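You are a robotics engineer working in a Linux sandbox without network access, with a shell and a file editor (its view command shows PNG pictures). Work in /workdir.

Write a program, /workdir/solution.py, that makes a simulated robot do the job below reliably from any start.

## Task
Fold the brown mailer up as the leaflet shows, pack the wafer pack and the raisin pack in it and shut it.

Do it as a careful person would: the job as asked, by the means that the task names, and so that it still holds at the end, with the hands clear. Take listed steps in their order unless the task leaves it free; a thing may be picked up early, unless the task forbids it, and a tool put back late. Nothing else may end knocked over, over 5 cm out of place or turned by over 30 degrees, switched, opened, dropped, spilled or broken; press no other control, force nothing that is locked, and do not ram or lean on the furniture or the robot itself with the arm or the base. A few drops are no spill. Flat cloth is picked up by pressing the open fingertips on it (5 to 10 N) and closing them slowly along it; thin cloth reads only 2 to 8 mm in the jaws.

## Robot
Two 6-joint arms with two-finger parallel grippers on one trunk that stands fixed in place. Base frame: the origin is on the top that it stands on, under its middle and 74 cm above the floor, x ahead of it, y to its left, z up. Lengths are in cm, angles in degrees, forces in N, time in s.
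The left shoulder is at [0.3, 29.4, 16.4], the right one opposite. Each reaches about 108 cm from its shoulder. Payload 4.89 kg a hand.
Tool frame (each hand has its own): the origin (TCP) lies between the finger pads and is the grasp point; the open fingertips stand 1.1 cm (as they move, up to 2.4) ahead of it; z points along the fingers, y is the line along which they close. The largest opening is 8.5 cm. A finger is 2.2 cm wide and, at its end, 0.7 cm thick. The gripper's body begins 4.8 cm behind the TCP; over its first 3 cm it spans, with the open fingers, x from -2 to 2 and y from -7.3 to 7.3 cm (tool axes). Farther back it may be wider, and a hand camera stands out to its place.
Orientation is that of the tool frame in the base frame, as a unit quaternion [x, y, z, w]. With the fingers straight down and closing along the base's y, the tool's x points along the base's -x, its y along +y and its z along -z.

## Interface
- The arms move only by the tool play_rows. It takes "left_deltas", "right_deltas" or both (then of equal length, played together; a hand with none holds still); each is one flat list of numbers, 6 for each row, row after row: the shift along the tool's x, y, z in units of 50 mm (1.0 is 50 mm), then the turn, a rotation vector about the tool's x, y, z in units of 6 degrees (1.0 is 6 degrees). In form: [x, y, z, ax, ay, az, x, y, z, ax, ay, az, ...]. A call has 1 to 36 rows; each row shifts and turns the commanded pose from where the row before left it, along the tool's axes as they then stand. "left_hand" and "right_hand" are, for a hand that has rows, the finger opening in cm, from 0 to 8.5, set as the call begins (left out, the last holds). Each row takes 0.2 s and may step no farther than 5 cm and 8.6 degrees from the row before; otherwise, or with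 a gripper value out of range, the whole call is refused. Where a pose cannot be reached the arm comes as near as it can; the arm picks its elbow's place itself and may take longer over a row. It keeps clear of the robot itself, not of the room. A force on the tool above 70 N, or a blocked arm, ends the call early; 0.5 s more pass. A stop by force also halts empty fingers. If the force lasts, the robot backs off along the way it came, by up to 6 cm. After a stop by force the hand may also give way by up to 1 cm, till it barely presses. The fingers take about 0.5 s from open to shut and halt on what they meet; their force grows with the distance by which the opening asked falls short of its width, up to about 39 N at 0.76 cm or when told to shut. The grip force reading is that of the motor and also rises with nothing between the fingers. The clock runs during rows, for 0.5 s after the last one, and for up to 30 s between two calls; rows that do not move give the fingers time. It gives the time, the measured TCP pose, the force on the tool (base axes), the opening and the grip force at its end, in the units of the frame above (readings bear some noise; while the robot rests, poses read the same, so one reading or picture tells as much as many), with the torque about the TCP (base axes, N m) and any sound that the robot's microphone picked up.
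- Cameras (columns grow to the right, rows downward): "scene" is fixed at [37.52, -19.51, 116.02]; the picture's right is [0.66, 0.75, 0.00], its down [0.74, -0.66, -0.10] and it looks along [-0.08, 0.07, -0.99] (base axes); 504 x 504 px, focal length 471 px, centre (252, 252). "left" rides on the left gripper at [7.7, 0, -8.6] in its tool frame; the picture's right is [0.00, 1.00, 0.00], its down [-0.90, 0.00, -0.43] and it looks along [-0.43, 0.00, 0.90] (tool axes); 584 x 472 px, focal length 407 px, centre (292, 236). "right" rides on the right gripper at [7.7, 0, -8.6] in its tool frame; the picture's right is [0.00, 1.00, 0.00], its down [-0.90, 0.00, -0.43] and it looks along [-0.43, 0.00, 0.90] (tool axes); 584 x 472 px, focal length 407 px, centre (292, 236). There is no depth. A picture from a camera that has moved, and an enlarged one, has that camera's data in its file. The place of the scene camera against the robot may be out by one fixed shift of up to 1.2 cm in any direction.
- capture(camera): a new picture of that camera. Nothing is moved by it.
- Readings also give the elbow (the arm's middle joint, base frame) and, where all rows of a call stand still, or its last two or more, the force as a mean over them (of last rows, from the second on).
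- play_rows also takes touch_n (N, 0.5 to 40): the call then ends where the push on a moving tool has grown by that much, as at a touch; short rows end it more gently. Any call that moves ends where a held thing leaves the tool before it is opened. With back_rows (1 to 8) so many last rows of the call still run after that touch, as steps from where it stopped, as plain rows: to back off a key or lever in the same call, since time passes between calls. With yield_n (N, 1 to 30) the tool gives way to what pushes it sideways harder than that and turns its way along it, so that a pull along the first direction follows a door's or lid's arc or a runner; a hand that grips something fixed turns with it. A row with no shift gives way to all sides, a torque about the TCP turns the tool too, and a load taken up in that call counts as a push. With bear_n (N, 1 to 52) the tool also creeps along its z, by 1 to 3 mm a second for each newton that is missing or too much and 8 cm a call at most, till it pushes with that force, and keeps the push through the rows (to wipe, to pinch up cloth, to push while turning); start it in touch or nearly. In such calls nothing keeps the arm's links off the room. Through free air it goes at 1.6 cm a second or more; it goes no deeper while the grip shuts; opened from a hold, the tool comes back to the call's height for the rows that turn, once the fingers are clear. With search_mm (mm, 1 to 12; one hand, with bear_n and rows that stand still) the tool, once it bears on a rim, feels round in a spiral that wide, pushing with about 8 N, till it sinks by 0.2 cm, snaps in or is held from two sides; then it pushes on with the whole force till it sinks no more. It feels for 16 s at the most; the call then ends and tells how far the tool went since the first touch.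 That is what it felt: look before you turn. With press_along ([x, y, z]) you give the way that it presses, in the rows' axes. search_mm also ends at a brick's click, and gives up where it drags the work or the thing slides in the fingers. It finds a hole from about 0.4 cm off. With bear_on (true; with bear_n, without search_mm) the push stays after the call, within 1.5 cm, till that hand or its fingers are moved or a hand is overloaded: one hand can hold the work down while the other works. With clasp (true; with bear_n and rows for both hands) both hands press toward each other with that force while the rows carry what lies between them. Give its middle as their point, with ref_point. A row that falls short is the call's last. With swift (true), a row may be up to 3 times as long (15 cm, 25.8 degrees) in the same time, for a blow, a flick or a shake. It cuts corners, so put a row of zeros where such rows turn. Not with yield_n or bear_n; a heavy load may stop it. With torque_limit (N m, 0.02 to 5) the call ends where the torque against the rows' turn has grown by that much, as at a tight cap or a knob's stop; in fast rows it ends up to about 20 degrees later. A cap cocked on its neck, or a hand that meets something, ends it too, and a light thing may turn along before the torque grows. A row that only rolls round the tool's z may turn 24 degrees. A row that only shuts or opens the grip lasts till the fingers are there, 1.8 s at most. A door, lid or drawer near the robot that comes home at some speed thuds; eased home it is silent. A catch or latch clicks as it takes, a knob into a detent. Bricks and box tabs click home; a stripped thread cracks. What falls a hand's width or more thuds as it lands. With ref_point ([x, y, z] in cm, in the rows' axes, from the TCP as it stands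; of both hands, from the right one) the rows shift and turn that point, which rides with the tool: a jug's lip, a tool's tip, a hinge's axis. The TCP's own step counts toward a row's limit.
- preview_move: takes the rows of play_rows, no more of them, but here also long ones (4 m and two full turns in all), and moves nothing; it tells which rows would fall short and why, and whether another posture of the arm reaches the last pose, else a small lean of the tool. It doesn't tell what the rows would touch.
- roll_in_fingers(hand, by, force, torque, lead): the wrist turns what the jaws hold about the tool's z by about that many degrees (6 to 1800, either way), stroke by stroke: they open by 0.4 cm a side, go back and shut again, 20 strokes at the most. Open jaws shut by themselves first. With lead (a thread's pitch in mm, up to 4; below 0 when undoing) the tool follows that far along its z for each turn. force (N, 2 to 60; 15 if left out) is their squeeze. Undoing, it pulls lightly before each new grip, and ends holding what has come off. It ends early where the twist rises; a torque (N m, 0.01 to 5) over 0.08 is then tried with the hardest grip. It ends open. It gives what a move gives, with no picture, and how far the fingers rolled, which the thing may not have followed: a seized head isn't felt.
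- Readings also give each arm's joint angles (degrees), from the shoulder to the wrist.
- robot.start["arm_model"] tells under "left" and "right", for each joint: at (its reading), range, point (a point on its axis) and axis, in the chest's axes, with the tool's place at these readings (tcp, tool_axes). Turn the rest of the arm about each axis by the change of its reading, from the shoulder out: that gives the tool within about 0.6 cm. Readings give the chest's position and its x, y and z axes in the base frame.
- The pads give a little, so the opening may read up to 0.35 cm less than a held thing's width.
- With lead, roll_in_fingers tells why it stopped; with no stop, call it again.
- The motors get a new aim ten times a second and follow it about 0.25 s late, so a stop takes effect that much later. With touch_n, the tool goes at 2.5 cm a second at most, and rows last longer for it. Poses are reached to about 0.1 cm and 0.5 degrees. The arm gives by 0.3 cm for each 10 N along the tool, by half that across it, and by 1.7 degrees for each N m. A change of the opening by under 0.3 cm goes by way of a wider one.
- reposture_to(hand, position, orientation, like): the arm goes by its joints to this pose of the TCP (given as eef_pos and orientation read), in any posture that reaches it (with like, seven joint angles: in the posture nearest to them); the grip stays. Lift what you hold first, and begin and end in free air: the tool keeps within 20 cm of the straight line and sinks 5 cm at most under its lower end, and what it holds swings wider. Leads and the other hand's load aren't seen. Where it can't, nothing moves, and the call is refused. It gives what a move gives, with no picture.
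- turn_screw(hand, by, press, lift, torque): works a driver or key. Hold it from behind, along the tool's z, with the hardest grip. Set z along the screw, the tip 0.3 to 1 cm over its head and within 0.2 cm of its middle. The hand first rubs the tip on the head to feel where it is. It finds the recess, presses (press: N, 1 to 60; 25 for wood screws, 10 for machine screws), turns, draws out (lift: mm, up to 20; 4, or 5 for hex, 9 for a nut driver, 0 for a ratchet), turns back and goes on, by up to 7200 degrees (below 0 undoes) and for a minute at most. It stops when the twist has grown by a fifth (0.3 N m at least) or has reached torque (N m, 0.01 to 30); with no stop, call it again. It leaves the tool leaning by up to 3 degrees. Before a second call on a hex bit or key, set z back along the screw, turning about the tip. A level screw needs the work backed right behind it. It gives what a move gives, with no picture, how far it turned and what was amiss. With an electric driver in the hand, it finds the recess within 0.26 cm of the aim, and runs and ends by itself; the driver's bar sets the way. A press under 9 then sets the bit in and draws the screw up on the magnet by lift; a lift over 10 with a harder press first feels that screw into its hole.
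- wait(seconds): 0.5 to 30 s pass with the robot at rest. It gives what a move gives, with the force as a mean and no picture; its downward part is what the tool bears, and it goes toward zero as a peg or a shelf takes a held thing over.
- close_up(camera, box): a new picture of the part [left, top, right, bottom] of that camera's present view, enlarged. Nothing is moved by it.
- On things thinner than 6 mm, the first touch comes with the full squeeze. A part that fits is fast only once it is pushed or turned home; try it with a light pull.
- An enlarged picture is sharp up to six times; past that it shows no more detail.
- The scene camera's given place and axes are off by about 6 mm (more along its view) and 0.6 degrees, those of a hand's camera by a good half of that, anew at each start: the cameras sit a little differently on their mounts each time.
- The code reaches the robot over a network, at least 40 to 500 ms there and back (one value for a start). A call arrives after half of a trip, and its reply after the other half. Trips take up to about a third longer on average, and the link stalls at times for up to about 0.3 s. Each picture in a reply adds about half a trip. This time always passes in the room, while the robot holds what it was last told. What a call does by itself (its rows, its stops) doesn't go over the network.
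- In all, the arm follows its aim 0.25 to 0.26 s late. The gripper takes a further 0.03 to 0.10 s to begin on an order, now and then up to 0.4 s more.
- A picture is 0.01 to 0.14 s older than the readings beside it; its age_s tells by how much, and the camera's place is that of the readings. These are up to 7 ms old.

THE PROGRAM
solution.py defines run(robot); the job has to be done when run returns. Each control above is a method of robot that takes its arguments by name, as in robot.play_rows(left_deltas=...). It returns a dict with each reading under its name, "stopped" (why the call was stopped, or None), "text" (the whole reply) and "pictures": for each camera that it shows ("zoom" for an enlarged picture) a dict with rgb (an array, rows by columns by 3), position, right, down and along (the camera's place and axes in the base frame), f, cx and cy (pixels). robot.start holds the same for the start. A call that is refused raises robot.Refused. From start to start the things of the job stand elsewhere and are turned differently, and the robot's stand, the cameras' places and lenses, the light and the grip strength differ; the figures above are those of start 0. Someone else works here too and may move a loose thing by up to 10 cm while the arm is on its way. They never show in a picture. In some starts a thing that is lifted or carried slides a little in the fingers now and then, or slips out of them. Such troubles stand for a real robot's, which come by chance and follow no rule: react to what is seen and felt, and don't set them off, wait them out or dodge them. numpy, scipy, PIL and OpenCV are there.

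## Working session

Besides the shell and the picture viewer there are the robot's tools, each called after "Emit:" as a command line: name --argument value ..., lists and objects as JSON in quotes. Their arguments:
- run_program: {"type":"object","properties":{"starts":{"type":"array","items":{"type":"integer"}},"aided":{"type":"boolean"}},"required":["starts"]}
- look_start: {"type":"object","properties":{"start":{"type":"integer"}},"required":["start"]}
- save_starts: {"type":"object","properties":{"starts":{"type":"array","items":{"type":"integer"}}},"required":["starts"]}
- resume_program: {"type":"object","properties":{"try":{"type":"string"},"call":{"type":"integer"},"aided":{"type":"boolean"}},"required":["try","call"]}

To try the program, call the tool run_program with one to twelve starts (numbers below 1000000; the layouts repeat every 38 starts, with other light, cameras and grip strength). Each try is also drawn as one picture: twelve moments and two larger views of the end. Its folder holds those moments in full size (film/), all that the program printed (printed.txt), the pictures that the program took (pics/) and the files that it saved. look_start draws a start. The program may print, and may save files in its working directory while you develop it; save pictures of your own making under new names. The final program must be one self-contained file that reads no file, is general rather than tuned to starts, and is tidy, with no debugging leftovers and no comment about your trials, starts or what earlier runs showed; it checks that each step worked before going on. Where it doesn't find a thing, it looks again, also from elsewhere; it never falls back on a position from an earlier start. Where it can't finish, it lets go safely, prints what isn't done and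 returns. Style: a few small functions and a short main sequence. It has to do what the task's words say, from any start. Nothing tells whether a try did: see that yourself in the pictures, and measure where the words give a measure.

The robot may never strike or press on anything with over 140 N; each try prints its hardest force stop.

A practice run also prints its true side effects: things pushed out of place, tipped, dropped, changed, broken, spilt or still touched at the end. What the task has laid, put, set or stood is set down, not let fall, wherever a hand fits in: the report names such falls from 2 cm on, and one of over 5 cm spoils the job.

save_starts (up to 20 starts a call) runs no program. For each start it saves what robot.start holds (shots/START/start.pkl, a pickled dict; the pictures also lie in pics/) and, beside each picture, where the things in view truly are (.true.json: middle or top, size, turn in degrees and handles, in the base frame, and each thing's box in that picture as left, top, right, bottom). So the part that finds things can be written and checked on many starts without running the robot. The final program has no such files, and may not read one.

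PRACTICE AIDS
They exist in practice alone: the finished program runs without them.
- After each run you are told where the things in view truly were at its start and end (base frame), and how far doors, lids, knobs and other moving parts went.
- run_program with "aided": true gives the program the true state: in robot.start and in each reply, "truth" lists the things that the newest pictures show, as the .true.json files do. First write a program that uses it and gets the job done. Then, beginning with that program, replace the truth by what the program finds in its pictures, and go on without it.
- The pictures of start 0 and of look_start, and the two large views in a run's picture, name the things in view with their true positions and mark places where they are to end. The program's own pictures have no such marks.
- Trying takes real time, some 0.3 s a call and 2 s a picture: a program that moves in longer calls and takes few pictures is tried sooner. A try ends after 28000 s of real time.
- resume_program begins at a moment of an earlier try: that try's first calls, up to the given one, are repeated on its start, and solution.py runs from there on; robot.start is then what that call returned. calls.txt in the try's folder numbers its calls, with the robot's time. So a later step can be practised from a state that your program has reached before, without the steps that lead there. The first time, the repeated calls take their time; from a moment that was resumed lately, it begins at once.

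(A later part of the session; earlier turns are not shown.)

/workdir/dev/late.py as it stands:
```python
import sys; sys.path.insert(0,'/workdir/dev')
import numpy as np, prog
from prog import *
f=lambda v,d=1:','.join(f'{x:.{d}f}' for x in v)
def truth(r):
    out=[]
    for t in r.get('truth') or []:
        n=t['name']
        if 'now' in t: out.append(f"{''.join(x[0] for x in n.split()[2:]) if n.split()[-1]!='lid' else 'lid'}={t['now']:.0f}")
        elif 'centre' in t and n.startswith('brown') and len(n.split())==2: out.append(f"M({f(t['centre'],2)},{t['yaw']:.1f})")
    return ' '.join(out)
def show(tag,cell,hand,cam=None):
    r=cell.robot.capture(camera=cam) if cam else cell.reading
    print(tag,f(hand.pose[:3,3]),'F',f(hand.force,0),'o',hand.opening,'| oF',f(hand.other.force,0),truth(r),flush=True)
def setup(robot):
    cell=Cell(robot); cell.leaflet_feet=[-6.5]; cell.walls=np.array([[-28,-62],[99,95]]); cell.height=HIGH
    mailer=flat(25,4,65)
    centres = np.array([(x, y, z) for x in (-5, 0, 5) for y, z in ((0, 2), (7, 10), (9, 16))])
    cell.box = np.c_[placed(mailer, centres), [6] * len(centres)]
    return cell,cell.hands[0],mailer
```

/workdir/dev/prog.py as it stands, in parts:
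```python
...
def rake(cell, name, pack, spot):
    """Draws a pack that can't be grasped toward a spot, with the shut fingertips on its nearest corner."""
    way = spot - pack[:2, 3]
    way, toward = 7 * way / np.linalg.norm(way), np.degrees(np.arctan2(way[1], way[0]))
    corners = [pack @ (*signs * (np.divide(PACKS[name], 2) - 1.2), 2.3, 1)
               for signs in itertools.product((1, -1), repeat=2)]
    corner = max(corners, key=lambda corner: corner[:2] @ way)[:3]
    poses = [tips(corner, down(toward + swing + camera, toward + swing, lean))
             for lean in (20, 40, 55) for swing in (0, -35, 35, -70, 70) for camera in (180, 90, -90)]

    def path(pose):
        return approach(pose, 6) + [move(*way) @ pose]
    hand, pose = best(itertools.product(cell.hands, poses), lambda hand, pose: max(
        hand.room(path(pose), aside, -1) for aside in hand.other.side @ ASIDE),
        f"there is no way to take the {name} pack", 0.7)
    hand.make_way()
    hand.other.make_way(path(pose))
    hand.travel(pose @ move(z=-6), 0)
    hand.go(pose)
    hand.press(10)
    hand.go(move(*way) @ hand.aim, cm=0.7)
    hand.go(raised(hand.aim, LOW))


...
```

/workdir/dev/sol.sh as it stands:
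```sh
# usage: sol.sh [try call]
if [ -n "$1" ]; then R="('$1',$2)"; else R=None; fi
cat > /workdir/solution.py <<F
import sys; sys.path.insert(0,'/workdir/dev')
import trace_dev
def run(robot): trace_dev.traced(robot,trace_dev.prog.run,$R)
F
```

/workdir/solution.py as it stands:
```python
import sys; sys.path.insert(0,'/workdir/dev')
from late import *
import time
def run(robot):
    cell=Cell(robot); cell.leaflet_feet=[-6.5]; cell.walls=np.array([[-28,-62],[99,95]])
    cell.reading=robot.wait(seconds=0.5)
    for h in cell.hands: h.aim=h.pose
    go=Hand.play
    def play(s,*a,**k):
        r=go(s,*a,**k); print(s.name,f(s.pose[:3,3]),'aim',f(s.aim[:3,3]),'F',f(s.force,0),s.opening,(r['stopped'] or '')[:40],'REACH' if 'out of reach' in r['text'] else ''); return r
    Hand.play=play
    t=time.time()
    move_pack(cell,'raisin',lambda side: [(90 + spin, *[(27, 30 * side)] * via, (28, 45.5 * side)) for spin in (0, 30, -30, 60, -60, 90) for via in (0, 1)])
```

```bash
cd /workdir; sed -i 's|np.divide(PACKS\[name\], 2) - 1.2)|np.divide(PACKS[name], 2) - 1.5)|' dev/prog.py; cut -c1-700 /tmp/m3.txt; cp dev/prog.py solution.py; cp dev/prog.py dev/prog_106.py; python -m pyflakes solution.py 2>&1 | head; python -c "import solution"; awk 'length>120' solution.py
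```

```text
3 ok x-28..52 816s 311 calls cpu 23 nudge DRAGl(-5,15)@-0/90 DRAGl(-1,6)@3/72 rP:r42 wB:l30 rB:r8 | drag>make_way>travel:r:other=-1.7 raise_back_wall>overbend:r:other=-2.0 hold>travel:r:lid=-1.8 hold>press:r:lid=-1.8 hold>press>bear:r:lid=-1.8 fold_ears:l:post=-0.9 take_over>rest>travel:r:lid=-1.8 slide_box:l:lid=-1.6 slide_box>press:l:lid=-1.3 slide_box>press>bear:l:lid=-1.3
python3.13: No module named pyflakes
```

Emit:
run_program --starts '[260,261,262,263,264,265,266,267,268,269]'

```text
start 260: the program ran to its end; ended at 833 s after 402 calls; force stops 0; side effects: none; picture: runs/106_start260/film.png
truly, at the start (base frame, cm): brown mailer middle [20.1, -4.6, 0.2], turned 98.0 degrees; brown mailer inside top [19.7, -4.6, 0.3], turned 98.0 degrees; raisin pack middle [2.2, 27.4, 0.9], turned -69.0 degrees
truly, at the end (base frame, cm): brown mailer middle [24.8, 4.2, 0.2], turned 65.0 degrees; brown mailer right wall top middle [28.6, 12.4, 6.5], turned to 90.2 degrees (shut 90.0, open 0.0); brown mailer right back ear middle [25.4, 13.8, 3.4], turned to 89.4 degrees (shut 90.0, open 0.0); brown mailer right outer wall middle [28.7, 12.7, 3.3], turned to 89.5 degrees (shut 90.0, open 0.0); brown mailer right inner wall middle [28.4, 12.0, 3.4], turned to 89.1 degrees (shut 90.0, open 0.0); brown mailer right front ear middle [31.7, 10.9, 3.4], turned to 89.4 degrees (shut 90.0, open 0.0); brown mailer lid middle [24.0, 4.5, 6.6], turned to 93.9 degrees (shut 90.0, open 0.0)
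truly, parts that move: brown mailer right inner wall turns from 90 (shut) to 0 (open) degrees: 0 at the start, 0 to 137.1 on the way, 89.1 at the end; brown mailer right front ear turns from 90 (shut) to 0 (open) degrees: -0 at the start, -63 to 156.3 on the way, 89.4 at the end; brown mailer right wall top turns from 90 (shut) to 0 (open) degrees: 0 at the start, 0 to 91.7 on the way, 90.2 at the end; brown mailer right outer wall turns from 90 (shut) to 0 (open) degrees: -0 at the start, -0.1 to 90.5 on the way, 89.5 at the end; brown mailer right back ear turns from 90 (shut) to 0 (open) degrees: 0 at the start, -57.6 to 160.6 on the way, 89.4 at the end; brown mailer front wall turns from 90 (shut) to 0 (open) degrees: 0 at the start, 0 to 158.5 on the way, 84.8 at the end; brown mailer left inner wall turns from 90 (shut) to 0 (open) degrees: 0 at the start, 0 to 129.3 on the way, 91.7 at the end; brown mailer left wall top turns from 90 (shut) to 0 (open) degrees: 0 at the start, -1.3 to 89.1 on the way, 87.6 at the end

start 261: the program ran to its end; ended at 867 s after 396 calls; force stops 0; side effects: none; picture: runs/106_start261/film.png
truly, at the start (base frame, cm): brown mailer middle [0.9, 17.6, 0.2], turned -107.0 degrees; wafer pack middle [29.2, 49.3, 0.9], turned 37.0 degrees; brown mailer inside top [1.3, 17.5, 0.3], turned -107.0 degrees; raisin pack middle [7.9, -20.4, 0.9], turned 50.0 degrees; mailer leaflet middle [46.0, 3.1, 13.3], turned -89.0 degrees; brown mailer tuck flap middle [25.5, 10.2, 0.2], turned to -0.0 degrees (shut 90.0, open 0.0); brown mailer lid middle [17.6, 12.6, 0.2], turned to -0.0 degrees (shut 90.0, open 0.0); brown mailer right lid wing middle [14.6, 2.5, 0.2], turned to 0.0 degrees (shut 90.0,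 open 0.0); brown mailer left lid wing middle [20.6, 22.7, 0.2], turned to 0.0 degrees (shut 90.0, open 0.0); brown mailer left inner wall middle [6.4, 36.2, 0.2], turned to 0.0 degrees (shut 90.0, open 0.0); brown mailer left back ear middle [12.5, 26.1, 0.2], turned to 0.0 degrees (shut 90.0, open 0.0); brown mailer back wall middle [9.3, 15.0, 0.2], turned to -0.0 degrees (shut 90.0, open 0.0)
truly, at the end (base frame, cm): brown mailer left wall top middle [25.4, -12.4, 6.4], turned to 92.6 degrees (shut 90.0, open 0.0); brown mailer left outer wall middle [25.5, -12.7, 3.3], turned to 89.5 degrees (shut 90.0, open 0.0); brown mailer left lid wing middle [24.4, -11.6, 4.1], turned to 98.0 degrees (shut 90.0, open 0.0); brown mailer left front ear middle [28.5, -11.1, 3.4], turned to 89.4 degrees (shut 90.0, open 0.0); mailer leaflet middle [46.0, 3.1, 13.3], turned -89.0 degrees
truly, parts that move: brown mailer tuck flap turns from 90 (shut) to 0 (open) degrees: -0 at the start, -19.5 to 115.6 on the way, 84.9 at the end; brown mailer lid turns from 90 (shut) to 0 (open) degrees: -0 at the start, -47.4 to 94.2 on the way, 93.7 at the end; brown mailer right lid wing turns from 90 (shut) to 0 (open) degrees: 0 at the start, -6.1 to 172 on the way, 98 at the end; brown mailer left lid wing turns from 90 (shut) to 0 (open) degrees: 0 at the start, 0 to 172 on the way, 98 at the end; brown mailer left inner wall turns from 90 (shut) to 0 (open) degrees: 0 at the start, 0 to 138.3 on the way, 86.7 at the end; brown mailer left back ear turns from 90 (shut) to 0 (open) degrees: 0 at the start, -67.7 to 164.9 on the way, 89.5 at the end; brown mailer back wall turns from 90 (shut) to 0 (open) degrees: -0 at the start, -0.1 to 157.9 on the way, 86.2 at the end; brown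 mailer left wall top turns from 90 (shut) to 0 (open) degrees: 0 at the start, 0 to 94.1 on the way, 92.6 at the end

start 262: the program ran to its end; ended at 857 s after 429 calls; force stops 0; side effects: none; picture: runs/106_start262/film.png
truly, at the start (base frame, cm): brown mailer middle [16.9, -11.1, 0.2], turned 110.0 degrees; wafer pack middle [15.6, -62.7, 0.9], turned -44.0 degrees; brown mailer inside top [16.6, -11.3, 0.3], turned 110.0 degrees; raisin pack middle [23.0, 13.1, 0.9], turned 12.0 degrees; brown mailer front wall middle [25.2, -8.1, 0.2], turned to 0.0 degrees (shut 90.0, open 0.0); brown mailer left front ear middle [29.1, -18.9, 0.2], turned to -0.0 degrees (shut 90.0, open 0.0); brown mailer right front ear middle [21.0, 2.7, 0.2], turned to -0.0 degrees (shut 90.0, open 0.0); brown mailer left outer wall middle [21.3, -22.8, 0.2], turned to -0.0 degrees (shut 90.0, open 0.0); brown mailer left wall top middle [22.5, -26.1, 0.2], turned to 0.0 degrees (shut 90.0, open 0.0)
truly, at the end (base frame, cm): brown mailer middle [24.8, 4.1, 0.2], turned 65.0 degrees; brown mailer right wall top middle [28.6, 12.3, 6.5], turned to 88.8 degrees (shut 90.0, open 0.0); brown mailer right back ear middle [25.5, 13.7, 3.4], turned to 89.5 degrees (shut 90.0, open 0.0); brown mailer right outer wall middle [28.7, 12.6, 3.3], turned to 89.5 degrees (shut 90.0, open 0.0); brown mailer right inner wall middle [28.4, 12.0, 3.4], turned to 90.6 degrees (shut 90.0, open 0.0); brown mailer right front ear middle [31.7, 10.9, 3.4], turned to 89.4 degrees (shut 90.0, open 0.0); brown mailer lid middle [24.2, 4.4, 6.4], turned to 94.6 degrees (shut 90.0, open 0.0)
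truly, parts that move: brown mailer front wall turns from 90 (shut) to 0 (open) degrees: 0 at the start, 0 to 160.8 on the way, 84.9 at the end; brown mailer left front ear turns from 90 (shut) to 0 (open) degrees: -0 at the start, -71.7 to 153.9 on the way, 89.4 at the end; brown mailer right front ear turns from 90 (shut) to 0 (open) degrees: -0 at the start, -71.7 to 155.8 on the way, 89.4 at the end; brown mailer left outer wall turns from 90 (shut) to 0 (open) degrees: -0 at the start, -0.1 to 90.5 on the way, 89.5 at the end; brown mailer left wall top turns from 90 (shut) to 0 (open) degrees: 0 at the start, -1.5 to 91 on the way, 89.6 at the end; brown mailer right inner wall turns from 90 (shut) to 0 (open) degrees: 0 at the start, -0.1 to 138.5 on the way, 90.6 at the end; brown mailer right wall top turns from 90 (shut) to 0 (open) degrees: 0 at the start, -0.1 to 91.4 on the way, 88.8 at the end; brown mailer right outer wall turns from 90 (shut) to 0 (open) degrees: -0 at the start, -0.1 to 90.4 on the way, 89.5 at the end

start 263: the program ran to its end; ended at 988 s after 417 calls; force stops 0; side effects: none; picture: runs/106_start263/film.png
truly, at the start (base frame, cm): brown mailer middle [7.6, 18.0, 0.2], turned -62.0 degrees; wafer pack middle [23.8, 54.4, 0.9], turned 173.0 degrees; brown mailer inside top [8.0, 18.2, 0.3], turned -62.0 degrees; raisin pack middle [27.4, -16.0, 0.9], turned 150.0 degrees; mailer leaflet middle [47.1, 7.4, 13.3], turned -96.0 degrees; brown mailer right lid wing middle [28.0, 16.9, 0.2], turned to 0.0 degrees (shut 90.0, open 0.0); brown mailer tuck flap middle [30.4, 30.0, 0.2], turned to -0.0 degrees (shut 90.0, open 0.0); brown mailer lid middle [23.0, 26.1, 0.2], turned to -0.0 degrees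 (shut 90.0, open 0.0); brown mailer right inner wall middle [16.7, 0.8, 0.2], turned to 0.0 degrees (shut 90.0, open 0.0); brown mailer back wall middle [15.4, 22.1, 0.2], turned to -0.0 degrees (shut 90.0, open 0.0)
truly, at the end (base frame, cm): brown mailer middle [21.5, -4.4, 0.2], turned 113.0 degrees; wafer pack middle [19.5, -5.8, 1.2], turned 118.0 degrees; brown mailer inside top [21.1, -4.5, 0.3], turned 113.0 degrees; raisin pack middle [23.1, -3.4, 1.2], turned -65.0 degrees; brown mailer left wall top middle [25.0, -12.6, 6.4], turned to 91.2 degrees (shut 90.0, open 0.0); brown mailer left outer wall middle [25.2, -13.0, 3.3], turned to 89.5 degrees (shut 90.0, open 0.0); brown mailer left lid wing middle [24.2, -11.8, 4.0], turned to 98.1 degrees (shut 90.0, open 0.0); brown mailer left front ear middle [28.2, -11.3, 3.4], turned to 89.4 degrees (shut 90.0, open 0.0); brown mailer left inner wall middle [24.9, -12.3, 3.3], turned to 88.1 degrees (shut 90.0, open 0.0); mailer leaflet middle [47.1, 7.4, 13.3], turned -96.0 degrees
truly, parts that move: brown mailer right lid wing turns from 90 (shut) to 0 (open) degrees: 0 at the start, -5.9 to 172 on the way, 98.9 at the end; brown mailer tuck flap turns from 90 (shut) to 0 (open) degrees: -0 at the start, -19.8 to 113.9 on the way, 85.2 at the end; brown mailer lid turns from 90 (shut) to 0 (open) degrees: -0 at the start, -45.8 to 93.8 on the way, 93.7 at the end; brown mailer right inner wall turns from 90 (shut) to 0 (open) degrees: 0 at the start, 0 to 134.5 on the way, 90.5 at the end; brown mailer back wall turns from 90 (shut) to 0 (open) degrees: -0 at the start, -0.1 to 157.6 on the way, 87.6 at the end; brown mailer left lid wing turns from 90 (shut) to 0 (open) degrees: 0 at the start, 0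 to 172 on the way, 98.1 at the end; brown mailer left back ear turns from 90 (shut) to 0 (open) degrees: 0 at the start, -66.8 to 165.4 on the way, 89.5 at the end; brown mailer left outer wall turns from 90 (shut) to 0 (open) degrees: -0 at the start, -0.1 to 90.5 on the way, 89.5 at the end

start 264: the program ran to its end; ended at 1068 s after 492 calls; force stops 0; side effects: none; picture: runs/106_start264/film.png
truly, at the start (base frame, cm): brown mailer middle [12.8, -6.9, 0.2], turned -96.0 degrees; wafer pack middle [13.0, 26.3, 0.9], turned 158.0 degrees; brown mailer inside top [13.2, -6.9, 0.3], turned -96.0 degrees; raisin pack middle [20.6, -40.7, 0.9], turned 24.0 degrees; mailer leaflet middle [52.6, -10.1, 13.3], turned -101.0 degrees; brown mailer tuck flap middle [38.3, -9.7, 0.2], turned to -0.0 degrees (shut 90.0, open 0.0); brown mailer left lid wing middle [31.3, 1.6, 0.2], turned to 0.0 degrees (shut 90.0, open 0.0); brown mailer lid middle [30.1, -8.8, 0.2], turned to -0.0 degrees (shut 90.0, open 0.0); brown mailer left back ear middle [22.6, 3.6, 0.2], turned to 0.0 degrees (shut 90.0, open 0.0); brown mailer right lid wing middle [29.0, -19.3, 0.2], turned to 0.0 degrees (shut 90.0, open 0.0); brown mailer back wall middle [21.5, -7.9, 0.2], turned to -0.0 degrees (shut 90.0, open 0.0); brown mailer right back ear middle [20.1, -19.3, 0.2], turned to 0.0 degrees (shut 90.0, open 0.0); brown mailer left outer wall middle [14.1, 5.5, 0.2], turned to -0.0 degrees (shut 90.0, open 0.0); brown mailer left inner wall middle [14.9, 12.4, 0.2], turned to 0.0 degrees (shut 90.0, open 0.0)
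truly, at the end (base frame, cm): brown mailer middle [21.7, -4.3, 0.2], turned 112.0 degrees; wafer pack middle [19.4, -5.5, 1.2], turned 115.0 degrees; brown mailer inside top [21.4, -4.5, 0.3], turned 112.0 degrees; raisin pack middle [23.1, -3.2, 1.2], turned 115.0 degrees; brown mailer left wall top middle [25.2, -12.7, 6.4], turned to 91.9 degrees (shut 90.0, open 0.0); brown mailer left outer wall middle [25.3, -13.0, 3.3], turned to 89.5 degrees (shut 90.0, open 0.0); brown mailer left lid wing middle [24.2, -11.9, 4.0], turned to 96.4 degrees (shut 90.0, open 0.0); brown mailer left front ear middle [28.4, -11.4, 3.4], turned to 89.4 degrees (shut 90.0, open 0.0); brown mailer left inner wall middle [25.0, -12.3, 3.3], turned to 87.4 degrees (shut 90.0, open 0.0); mailer leaflet middle [52.6, -10.1, 13.3], turned -101.0 degrees
truly, parts that move: brown mailer tuck flap turns from 90 (shut) to 0 (open) degrees: -0 at the start, -20.1 to 113.3 on the way, 83.9 at the end; brown mailer left lid wing turns from 90 (shut) to 0 (open) degrees: 0 at the start, 0 to 172 on the way, 96.4 at the end; brown mailer lid turns from 90 (shut) to 0 (open) degrees: -0 at the start, -44.5 to 94.9 on the way, 94.8 at the end; brown mailer left back ear turns from 90 (shut) to 0 (open) degrees: 0 at the start, -61.1 to 157 on the way, 89.5 at the end; brown mailer right lid wing turns from 90 (shut) to 0 (open) degrees: 0 at the start, -0.5 to 172 on the way, 98.1 at the end; brown mailer back wall turns from 90 (shut) to 0 (open) degrees: -0 at the start, -0.1 to 155.9 on the way, 86 at the end; brown mailer right back ear turns from 90 (shut) to 0 (open) degrees: 0 at the start, -61.1 to 160.3 on the way, 89.5 at the end; brown mailer left outer wall turns from 90 (shut) to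 0 (open) degrees: -0 at the start, -0.1 to 90.5 on the way, 89.5 at the end

start 265: the program ran to its end; ended at 983 s after 427 calls; force stops 0; side effects: none; picture: runs/106_start265/film.png
truly, at the start (base frame, cm): brown mailer middle [3.6, -20.9, 0.2], turned -77.0 degrees; wafer pack middle [23.9, 19.9, 0.9], turned 163.0 degrees; brown mailer inside top [4.0, -20.8, 0.3], turned -77.0 degrees; raisin pack middle [21.0, -39.1, 0.9], turned 71.0 degrees; mailer leaflet middle [44.5, -11.6, 13.3], turned -90.0 degrees; brown mailer tuck flap middle [28.6, -15.0, 0.2], turned to -0.0 degrees (shut 90.0, open 0.0); brown mailer left lid wing middle [18.1, -6.6, 0.2], turned to 0.0 degrees (shut 90.0, open 0.0); brown mailer lid middle [20.5, -16.9, 0.2], turned to -0.0 degrees (shut 90.0, open 0.0); brown mailer right lid wing middle [23.0, -27.1, 0.2], turned to 0.0 degrees (shut 90.0, open 0.0)
truly, at the end (base frame, cm): brown mailer middle [21.4, -4.2, 0.2], turned 115.0 degrees; wafer pack middle [19.5, -5.6, 1.2], turned 117.0 degrees; mailer leaflet middle [45.0, -11.5, 13.3], turned -89.0 degrees; brown mailer left wall top middle [25.3, -12.3, 6.5], turned to 89.3 degrees (shut 90.0, open 0.0); brown mailer left outer wall middle [25.4, -12.6, 3.3], turned to 89.6 degrees (shut 90.0, open 0.0); brown mailer left lid wing middle [24.7, -11.3, 4.0], turned to 98.6 degrees (shut 90.0, open 0.0); brown mailer left inner wall middle [25.1, -12.0, 3.4], turned to 90.0 degrees (shut 90.0, open 0.0); brown mailer left front ear middle [28.4, -10.8, 3.4], turned to 89.5 degrees (shut 90.0, open 0.0)
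truly, parts that move: brown mailer tuck flap turns from 90 (shut) to 0 (open) degrees: -0 at the start, -19.1 to 115.5 on the way, 88.3 at the end; brown mailer left lid wing turns from 90 (shut) to 0 (open) degrees: 0 at the start, 0 to 171.3 on the way, 98.6 at the end; brown mailer lid turns from 90 (shut) to 0 (open) degrees: -0 at the start, -43.6 to 91.2 on the way, 91 at the end; brown mailer right lid wing turns from 90 (shut) to 0 (open) degrees: 0 at the start, -12 to 172 on the way, 99 at the end; brown mailer right back ear turns from 90 (shut) to 0 (open) degrees: 0 at the start, -58.2 to 166.2 on the way, 89.5 at the end; brown mailer back wall turns from 90 (shut) to 0 (open) degrees: -0 at the start, -0.1 to 155 on the way, 90.4 at the end; brown mailer right outer wall turns from 90 (shut) to 0 (open) degrees: -0 at the start, -0.1 to 90.5 on the way, 89.6 at the end; brown mailer right inner wall turns from 90 (shut) to 0 (open) degrees: 0 at the start, 0 to 136.8 on the way, 88 at the end

start 266: the program ran to its end; ended at 343 s after 163 calls; force stops 0; side effects: none; picture: runs/106_start266/film.png
truly, at the start (base frame, cm): brown mailer middle [20.2, -4.2, 0.2], turned 116.0 degrees; wafer pack middle [24.1, -45.0, 0.9], turned 150.0 degrees; brown mailer inside top [19.8, -4.4, 0.3], turned 116.0 degrees; raisin pack middle [14.6, 26.0, 0.9], turned 54.0 degrees; brown mailer front wall middle [28.0, -0.3, 0.2], turned to 0.0 degrees (shut 90.0, open 0.0); brown mailer left front ear middle [33.0, -10.7, 0.2], turned to -0.0 degrees (shut 90.0, open 0.0)
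truly, at the end (base frame, cm): brown mailer middle [28.4, 15.5, 0.2], turned 84.0 degrees; wafer pack middle [24.1, -45.0, 0.9], turned 150.0 degrees; brown mailer inside top [28.0, 15.6, 0.3], turned 84.0 degrees; raisin pack middle [27.9, 45.5, 0.9], turned 60.0 degrees; brown mailer tuck flap middle [16.1, 16.9, 18.8], turned to 1.3 degrees (shut 90.0, open 0.0); brown mailer left lid wing middle [18.6, 6.0, 11.4], turned to 0.0 degrees (shut 90.0, open 0.0); brown mailer right lid wing middle [20.9, 27.0, 11.4], turned to 0.1 degrees (shut 90.0, open 0.0); brown mailer lid middle [19.7, 16.5, 11.3], turned to -21.1 degrees (shut 90.0, open 0.0); brown mailer left inner wall middle [27.2, 5.1, 7.0], turned to 72.7 degrees (shut 90.0, open 0.0); brown mailer left wall top middle [26.9, 2.3, 5.4], turned to 32.1 degrees (shut 90.0, open 0.0); brown mailer left front ear middle [30.9, 5.8, 3.5], turned to 80.5 degrees (shut 90.0, open 0.0); brown mailer left back ear middle [24.0, 7.0, 3.4], turned to 89.8 degrees (shut 90.0, open 0.0); brown mailer left outer wall middle [27.1, 4.3, 2.6], turned to 51.3 degrees (shut 90.0, open 0.0); brown mailer right front ear middle [36.9, 25.8, 3.0], turned to -32.0 degrees (shut 90.0, open 0.0); brown mailer front wall middle [34.4, 14.9, 3.2], turned to 82.1 degrees (shut 90.0, open 0.0); brown mailer right back ear middle [22.3, 27.3, 3.0], turned to -35.5 degrees (shut 90.0, open 0.0)
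truly, parts that move: brown mailer front wall turns from 90 (shut) to 0 (open) degrees: 0 at the start, 0 to 159.9 on the way, 82.1 at the end; brown mailer left front ear turns from 90 (shut) to 0 (open) degrees: -0 at the start, -68.7 to 137.4 on the way, 80.5 at the end; brown mailer right front ear turns from 90 (shut) to 0 (open) degrees: -0 at the start, -68.7 to -0 on the way, -32 at the end; brown mailer right inner wall turns from 90 (shut) to 0 (open) degrees: 0 at the start, 0 to 0 on the way, -0 at the end; brown mailer right wall top turns from 90 (shut) to 0 (open) degrees: 0 at the start, -0.1 to 0 on the way, -0.1 at the end; brown mailer right outer wall turns from 90 (shut) to 0 (open) degrees: -0 at the start, -0 to 1.3 on the way, 0.5 at the end; brown mailer right back ear turns from 90 (shut) to 0 (open) degrees: 0 at the start, -68.5 to 0.2 on the way, -35.5 at the end; brown mailer left inner wall turns from 90 (shut) to 0 (open) degrees: 0 at the start, 0 to 121.7 on the way, 72.7 at the end
Not done: folding the mailer, packing it, shutting it (a side wall did not roll over its ears)

start 267: the program ran to its end; ended at 862 s after 383 calls; force stops 0; side effects: none; picture: runs/106_start267/film.png
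truly, at the start (base frame, cm): brown mailer middle [21.0, 3.2, 0.2], turned 86.0 degrees; wafer pack middle [19.1, -32.2, 0.9], turned 162.0 degrees; brown mailer inside top [20.6, 3.2, 0.3], turned 86.0 degrees; raisin pack middle [12.1, 28.7, 0.9], turned 75.0 degrees; brown mailer left front ear middle [28.7, -9.0, 0.2], turned to -0.0 degrees (shut 90.0, open 0.0); brown mailer front wall middle [29.7, 2.5, 0.2], turned to 0.0 degrees (shut 90.0, open 0.0)
truly, at the end (base frame, cm): brown mailer middle [25.1, 4.1, 0.2], turned 66.0 degrees; brown mailer right wall top middle [28.9, 12.3, 6.5], turned to 89.9 degrees (shut 90.0, open 0.0); brown mailer right back ear middle [25.7, 13.7, 3.4], turned to 89.4 degrees (shut 90.0, open 0.0); brown mailer right outer wall middle [29.0, 12.6, 3.3], turned to 89.5 degrees (shut 90.0, open 0.0); brown mailer right inner wall middle [28.7, 12.0, 3.4], turned to 89.4 degrees (shut 90.0, open 0.0); brown mailer right front ear middle [32.0, 10.9, 3.4], turned to 89.4 degrees (shut 90.0, open 0.0); brown mailer lid middle [24.4, 4.4, 6.4], turned to 96.1 degrees (shut 90.0, open 0.0)
truly, parts that move: brown mailer left front ear turns from 90 (shut) to 0 (open) degrees: -0 at the start, -69.1 to 155 on the way, 89.4 at the end; brown mailer front wall turns from 90 (shut) to 0 (open) degrees: 0 at the start, 0 to 160 on the way, 84.7 at the end; brown mailer right inner wall turns from 90 (shut) to 0 (open) degrees: 0 at the start, 0 to 137.3 on the way, 89.4 at the end; brown mailer right wall top turns from 90 (shut) to 0 (open) degrees: 0 at the start, 0 to 92.3 on the way, 89.9 at the end; brown mailer right front ear turns from 90 (shut) to 0 (open) degrees: -0 at the start, -69.1 to 158.6 on the way, 89.4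 at the end; brown mailer right outer wall turns from 90 (shut) to 0 (open) degrees: -0 at the start, -0.1 to 90.5 on the way, 89.5 at the end; brown mailer right back ear turns from 90 (shut) to 0 (open) degrees: 0 at the start, -59.2 to 154.7 on the way, 89.4 at the end; brown mailer right lid wing turns from 90 (shut) to 0 (open) degrees: 0 at the start, 0 to 172 on the way, 98.8 at the end

start 268: the program ran to its end; ended at 834 s after 422 calls; force stops 0; side effects: none; picture: runs/106_start268/film.png
truly, at the start (base frame, cm): brown mailer middle [23.4, 1.5, 0.2], turned 79.0 degrees; wafer pack middle [4.3, -23.6, 0.9], turned -137.0 degrees; brown mailer inside top [23.0, 1.6, 0.3], turned 79.0 degrees; raisin pack middle [12.0, 24.4, 0.9], turned 4.0 degrees; brown mailer left front ear middle [29.7, -11.4, 0.2], turned to -0.0 degrees (shut 90.0, open 0.0); brown mailer front wall middle [32.0, -0.1, 0.2], turned to 0.0 degrees (shut 90.0, open 0.0); brown mailer right front ear middle [34.1, 11.2, 0.2], turned to -0.0 degrees (shut 90.0, open 0.0); brown mailer left outer wall middle [21.0, -10.7, 0.2], turned to -0.0 degrees (shut 90.0, open 0.0); brown mailer left wall top middle [20.3, -14.1, 0.2], turned to 0.0 degrees (shut 90.0, open 0.0); brown mailer left inner wall middle [19.7, -17.5, 0.2], turned to 0.0 degrees (shut 90.0, open 0.0)
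truly, at the end (base frame, cm): brown mailer middle [24.9, 4.1, 0.2], turned 65.0 degrees; brown mailer right wall top middle [28.7, 12.3, 6.5], turned to 88.3 degrees (shut 90.0, open 0.0); brown mailer right back ear middle [25.6, 13.7, 3.4], turned to 89.4 degrees (shut 90.0, open 0.0); brown mailer right outer wall middle [28.8, 12.6, 3.3], turned to 89.5 degrees (shut 90.0, open 0.0); brown mailer right inner wall middle [28.5, 11.9, 3.4], turned to 91.0 degrees (shut 90.0, open 0.0); brown mailer right front ear middle [31.8, 10.8, 3.4], turned to 89.4 degrees (shut 90.0, open 0.0); brown mailer lid middle [24.2, 4.4, 6.4], turned to 95.1 degrees (shut 90.0, open 0.0)
truly, parts that move: brown mailer left front ear turns from 90 (shut) to 0 (open) degrees: -0 at the start, -62.3 to 152.1 on the way, 89.4 at the end; brown mailer front wall turns from 90 (shut) to 0 (open) degrees: 0 at the start, 0 to 158.3 on the way, 84.5 at the end; brown mailer right front ear turns from 90 (shut) to 0 (open) degrees: -0 at the start, -62.3 to 158.4 on the way, 89.4 at the end; brown mailer left outer wall turns from 90 (shut) to 0 (open) degrees: -0 at the start, -0.1 to 90.5 on the way, 89.5 at the end; brown mailer left wall top turns from 90 (shut) to 0 (open) degrees: 0 at the start, -1.3 to 90.5 on the way, 89.3 at the end; brown mailer left inner wall turns from 90 (shut) to 0 (open) degrees: 0 at the start, 0 to 131.1 on the way, 90.1 at the end; brown mailer right inner wall turns from 90 (shut) to 0 (open) degrees: 0 at the start, -0.1 to 137.1 on the way, 91 at the end; brown mailer right wall top turns from 90 (shut) to 0 (open) degrees: 0 at the start, -0.1 to 91 on the way, 88.3 at the end

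start 269: the program ran to its end; ended at 947 s after 433 calls; force stops 0; side effects: none; picture: runs/106_start269/film.png
truly, at the start (base frame, cm): brown mailer middle [11.4, 12.9, 0.2], turned -92.0 degrees; wafer pack middle [32.3, 46.7, 0.9], turned 67.0 degrees; brown mailer inside top [11.8, 12.9, 0.3], turned -92.0 degrees; mailer leaflet middle [51.6, 21.2, 13.3], turned -78.0 degrees; brown mailer tuck flap middle [37.1, 11.8, 0.2], turned to -0.0 degrees (shut 90.0, open 0.0); brown mailer right lid wing middle [28.5, 1.6, 0.2], turned to 0.0 degrees (shut 90.0, open 0.0); brown mailer lid middle [28.9, 12.2, 0.2], turned to -0.0 degrees (shut 90.0, open 0.0); brown mailer back wall middle [20.2, 12.5, 0.2], turned to -0.0 degrees (shut 90.0, open 0.0); brown mailer left lid wing middle [29.3, 22.7, 0.2], turned to 0.0 degrees (shut 90.0, open 0.0); brown mailer left back ear middle [20.6, 24.0, 0.2], turned to 0.0 degrees (shut 90.0, open 0.0); brown mailer right outer wall middle [10.9, 0.4, 0.2], turned to -0.0 degrees (shut 90.0, open 0.0)
truly, at the end (base frame, cm): brown mailer middle [21.7, -4.3, 0.2], turned 113.0 degrees; wafer pack middle [19.6, -5.5, 1.2], turned -62.0 degrees; brown mailer inside top [21.3, -4.4, 0.3], turned 113.0 degrees; raisin pack middle [23.5, -3.2, 1.2], turned 115.0 degrees; mailer leaflet middle [51.6, 21.2, 13.3], turned -78.0 degrees; brown mailer left wall top middle [25.3, -12.6, 6.5], turned to 90.2 degrees (shut 90.0, open 0.0); brown mailer left outer wall middle [25.4, -12.9, 3.3], turned to 89.5 degrees (shut 90.0, open 0.0); brown mailer left lid wing middle [24.4, -11.7, 4.1], turned to 97.0 degrees (shut 90.0, open 0.0); brown mailer left front ear middle [28.4, -11.2, 3.4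], turned to 89.5 degrees (shut 90.0, open 0.0); brown mailer left inner wall middle [25.1, -12.2, 3.4], turned to 89.2 degrees (shut 90.0, open 0.0)
truly, parts that move: brown mailer tuck flap turns from 90 (shut) to 0 (open) degrees: -0 at the start, -20.2 to 115.4 on the way, 85.8 at the end; brown mailer right lid wing turns from 90 (shut) to 0 (open) degrees: 0 at the start, 0 to 172 on the way, 98.1 at the end; brown mailer lid turns from 90 (shut) to 0 (open) degrees: -0 at the start, -45.3 to 93.1 on the way, 92.9 at the end; brown mailer back wall turns from 90 (shut) to 0 (open) degrees: -0 at the start, -0.1 to 156.2 on the way, 87 at the end; brown mailer left lid wing turns from 90 (shut) to 0 (open) degrees: 0 at the start, 0 to 172 on the way, 97 at the end; brown mailer left back ear turns from 90 (shut) to 0 (open) degrees: 0 at the start, -62.3 to 162.7 on the way, 89.5 at the end; brown mailer right outer wall turns from 90 (shut) to 0 (open) degrees: -0 at the start, -0.1 to 90.5 on the way, 89.5 at the end; brown mailer left outer wall turns from 90 (shut) to 0 (open) degrees: -0 at the start, -0.1 to 90.5 on the way, 89.5 at the end
```

```bash
cd /workdir; python - <<'E'
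from PIL import Image, ImageDraw
import glob
W=Image.new('RGB',(390*6,315*3))
k=0
for s in (260,261,262,263,264,265,267,268,269):
    fs=sorted(glob.glob(f'runs/106_start{s}/pics/*_left.png')+glob.glob(f'runs/106_start{s}/pics/*_right.png'))
    for f in (fs[-3],fs[-1]):
        im=Image.open(f).resize((390,315)); ImageDraw.Draw(im).text((5,5),f'{s} '+f.split('/')[-1],fill=(255,255,0))
        W.paste(im,(390*(k%6),315*(k//6))); k+=1
W.save('/tmp/ends.png')
E
cat runs/106_start26*/printed.txt; tail -32 runs/106_start266/calls.txt | tr '\n' ';'
```

```text
Not done: folding the mailer, packing it, shutting it (a side wall did not roll over its ears)
132 281.3 s wait;133 283.6 s play_rows;134 285.4 s play_rows;135 286.6 s play_rows;136 287.6 s play_rows;137 290.0 s play_rows;138 291.3 s play_rows;139 293.2 s play_rows;140 294.5 s play_rows;141 298.2 s play_rows;142 300.2 s play_rows;143 301.5 s play_rows;144 304.1 s play_rows;145 305.8 s play_rows;146 307.9 s play_rows;147 312.7 s play_rows;148 314.4 s wait;149 317.1 s play_rows;150 318.4 s play_rows;151 321.5 s play_rows;152 324.5 s play_rows;153 325.6 s play_rows;154 326.5 s play_rows;155 327.4 s play_rows;156 328.4 s play_rows;157 334.5 s play_rows;158 335.7 s play_rows;159 336.6 s play_rows;160 338.5 s play_rows;161 340.2 s play_rows;162 341.4 s play_rows;163 343.1 s play_rows;
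```

View /tmp/ends.png

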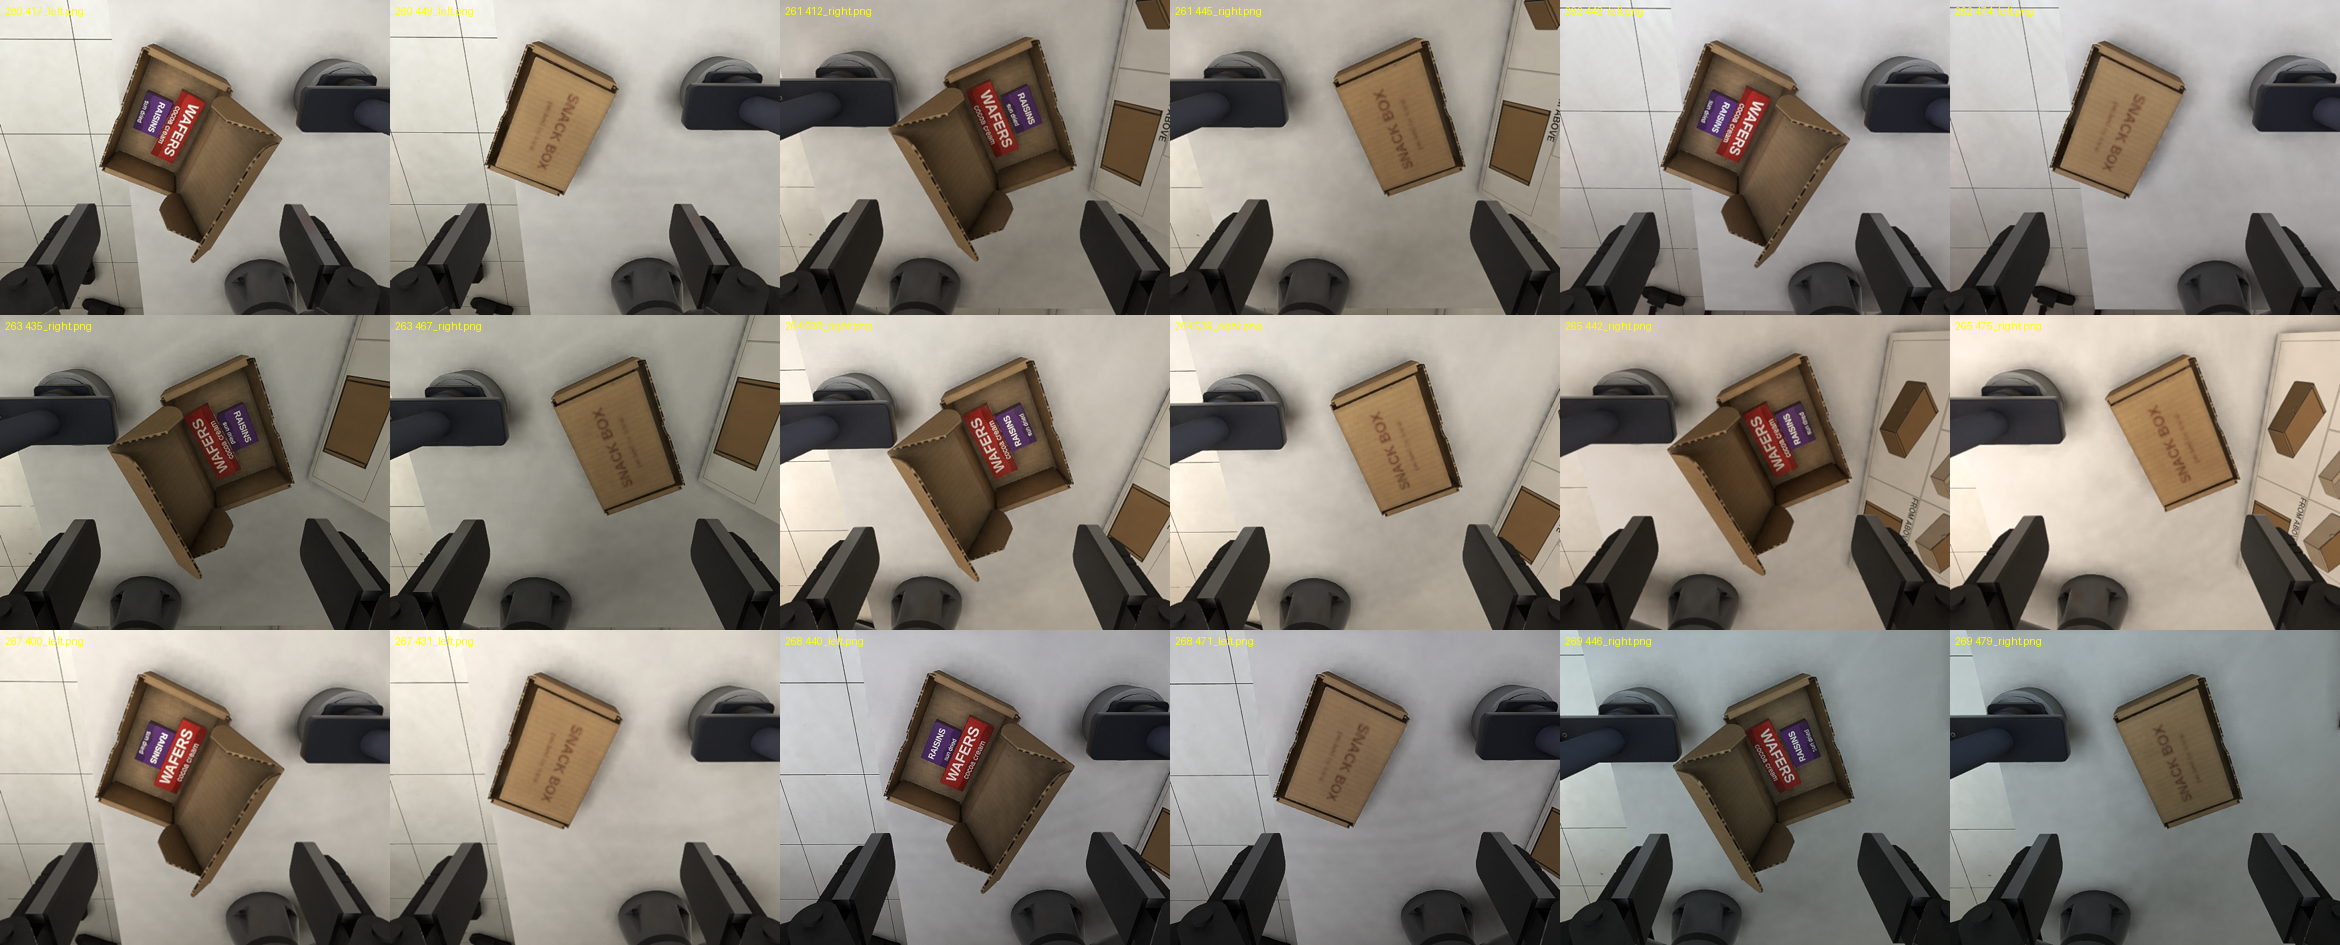

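View /workdir/runs/106_start266/film.png

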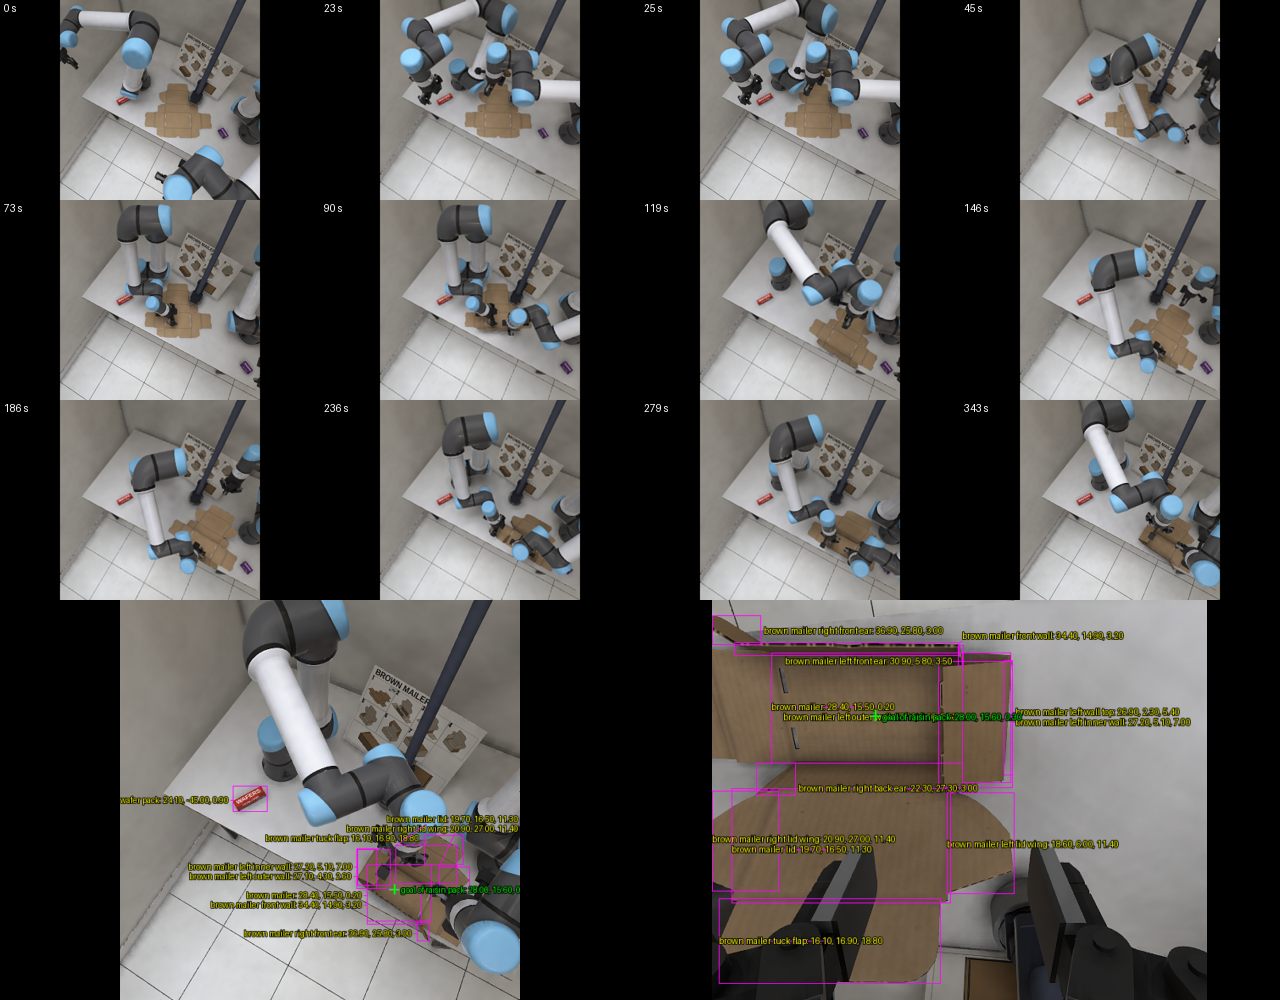

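```bash
cd /workdir; cmp solution.py dev/prog.py && cp solution.py dev/final_106.py; ls dev/over.py 2>/dev/null; bash dev/sol.sh; cat solution.py
```

```text
import sys; sys.path.insert(0,'/workdir/dev')
import trace_dev
def run(robot): trace_dev.traced(robot,trace_dev.prog.run,None)
```

Emit:
run_program --starts '[266]' --aided true

```text
start 266: the program ran to its end; ended at 919 s after 423 calls; force stops 0; side effects: none; picture: runs/107_start266/film.png
truly, at the start (base frame, cm): brown mailer middle [20.2, -4.2, 0.2], turned 116.0 degrees; wafer pack middle [24.1, -45.0, 0.9], turned 150.0 degrees; brown mailer inside top [19.8, -4.4, 0.3], turned 116.0 degrees; raisin pack middle [14.6, 26.0, 0.9], turned 54.0 degrees; brown mailer front wall middle [28.0, -0.3, 0.2], turned to 0.0 degrees (shut 90.0, open 0.0); brown mailer left front ear middle [33.0, -10.7, 0.2], turned to -0.0 degrees (shut 90.0, open 0.0)
truly, at the end (base frame, cm): brown mailer middle [24.9, 4.1, 0.2], turned 65.0 degrees; brown mailer right wall top middle [28.7, 12.3, 6.5], turned to 90.1 degrees (shut 90.0, open 0.0); brown mailer right outer wall middle [28.8, 12.6, 3.3], turned to 89.5 degrees (shut 90.0, open 0.0); brown mailer right inner wall middle [28.5, 12.0, 3.4], turned to 89.2 degrees (shut 90.0, open 0.0); brown mailer right front ear middle [31.8, 10.9, 3.4], turned to 89.4 degrees (shut 90.0, open 0.0); brown mailer lid middle [24.4, 4.4, 6.6], turned to 92.1 degrees (shut 90.0, open 0.0)
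truly, parts that move: brown mailer front wall turns from 90 (shut) to 0 (open) degrees: 0 at the start, 0 to 160.4 on the way, 84.8 at the end; brown mailer left front ear turns from 90 (shut) to 0 (open) degrees: -0 at the start, -70.5 to 150.4 on the way, 89.4 at the end; brown mailer right front ear turns from 90 (shut) to 0 (open) degrees: -0 at the start, -70.5 to 157.8 on the way, 89.4 at the end; brown mailer right inner wall turns from 90 (shut) to 0 (open) degrees: 0 at the start, -0.1 to 137.4 on the way, 89.2 at the end; brown mailer right wall top turns from 90 (shut) to 0 (open) degrees: 0 at the start, -0.2 to 92.4 on the way, 90.1 at the end; brown mailer right outer wall turns from 90 (shut) to 0 (open) degrees: -0 at the start, -0.1 to 90.5 on the way, 89.5 at the end; brown mailer right back ear turns from 90 (shut) to 0 (open) degrees: 0 at the start, -56.9 to 162.7 on the way, 89.5 at the end; brown mailer left inner wall turns from 90 (shut) to 0 (open) degrees: 0 at the start, 0 to 131.5 on the way, 91.7 at the end
[1-15] 24s fetch>find_blank M(20.2,-4.2,0.2,116) W(24.1,-45.0,0.9,150) R(14.6,26.0,0.9,54)
[18-59] 113s fetch>drag_blank R(28.1,45.5,0.9,60) M(26.9,16.2,0.2,84) fw=45
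[68-100] 207s raise_back_wall M(27.3,16.2,0.2,84) tf=2 lid=-16 bw=88 lbe=-29 rbe=-57
[101-114] 240s raise_front_wall rbe=-29 fw=93 lfe=-35 rfe=-35
[120-133] 284s fold_side>fold_ears lbe=89 bw=78 lfe=84 fw=81 M(27.5,16.2,0.2,84)
[134-157] 331s fold_side>roll_side M(27.5,16.4,0.2,84) liw=125 lwt=51 low=90 lfe=89 lid=-17
[158-169] 359s fold_side>seat_tabs lwt=86 liw=92 bw=83 fw=83 M(27.5,16.3,0.2,83)
[176-178] 381s slide_box M(26.8,-16.1,0.2,89)
[179-192] 414s fold_side>fold_ears rbe=91 rfe=88
[193-216] 460s fold_side>roll_side M(26.9,-16.1,0.2,89) riw=129 rwt=41 row=89 rbe=89 lwt=88
[217-225] 478s fold_side>seat_tabs rwt=92 riw=88 M(26.8,-16.1,0.2,90) rfe=90 fw=85 bw=85
[226-227] 484s rest M(26.9,-16.1,0.2,89)
[228-231] 492s slide_box M(27.0,-6.7,0.2,50)
[232-239] 513s fold_wing rlw=98 lid=-20
[240-249] 539s fold_tuck_flap tf=63 lid=-17 M(27.2,-6.6,0.2,50)
[258-260] 564s slide_box M(27.1,6.8,0.3,130)
[261-268] 585s fold_wing M(27.3,6.9,0.3,130 tilt1) llw=98 lid=-21
[271-272] 598s slide_box M(24.9,4.0,0.3,65 tilt1)
[273-274] 600s back_off rwt=90
[277-305] 665s pack_box>put_in W(25.0,4.0,1.2,-116)
[306-312] 678s pack_box>push_back W(22.8,5.0,1.2,-114)
[313-383] 832s pack_box>put_in R(26.7,3.2,1.2,65)
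[392-413] 896s shut>swing_lid tf=86 lid=92
```

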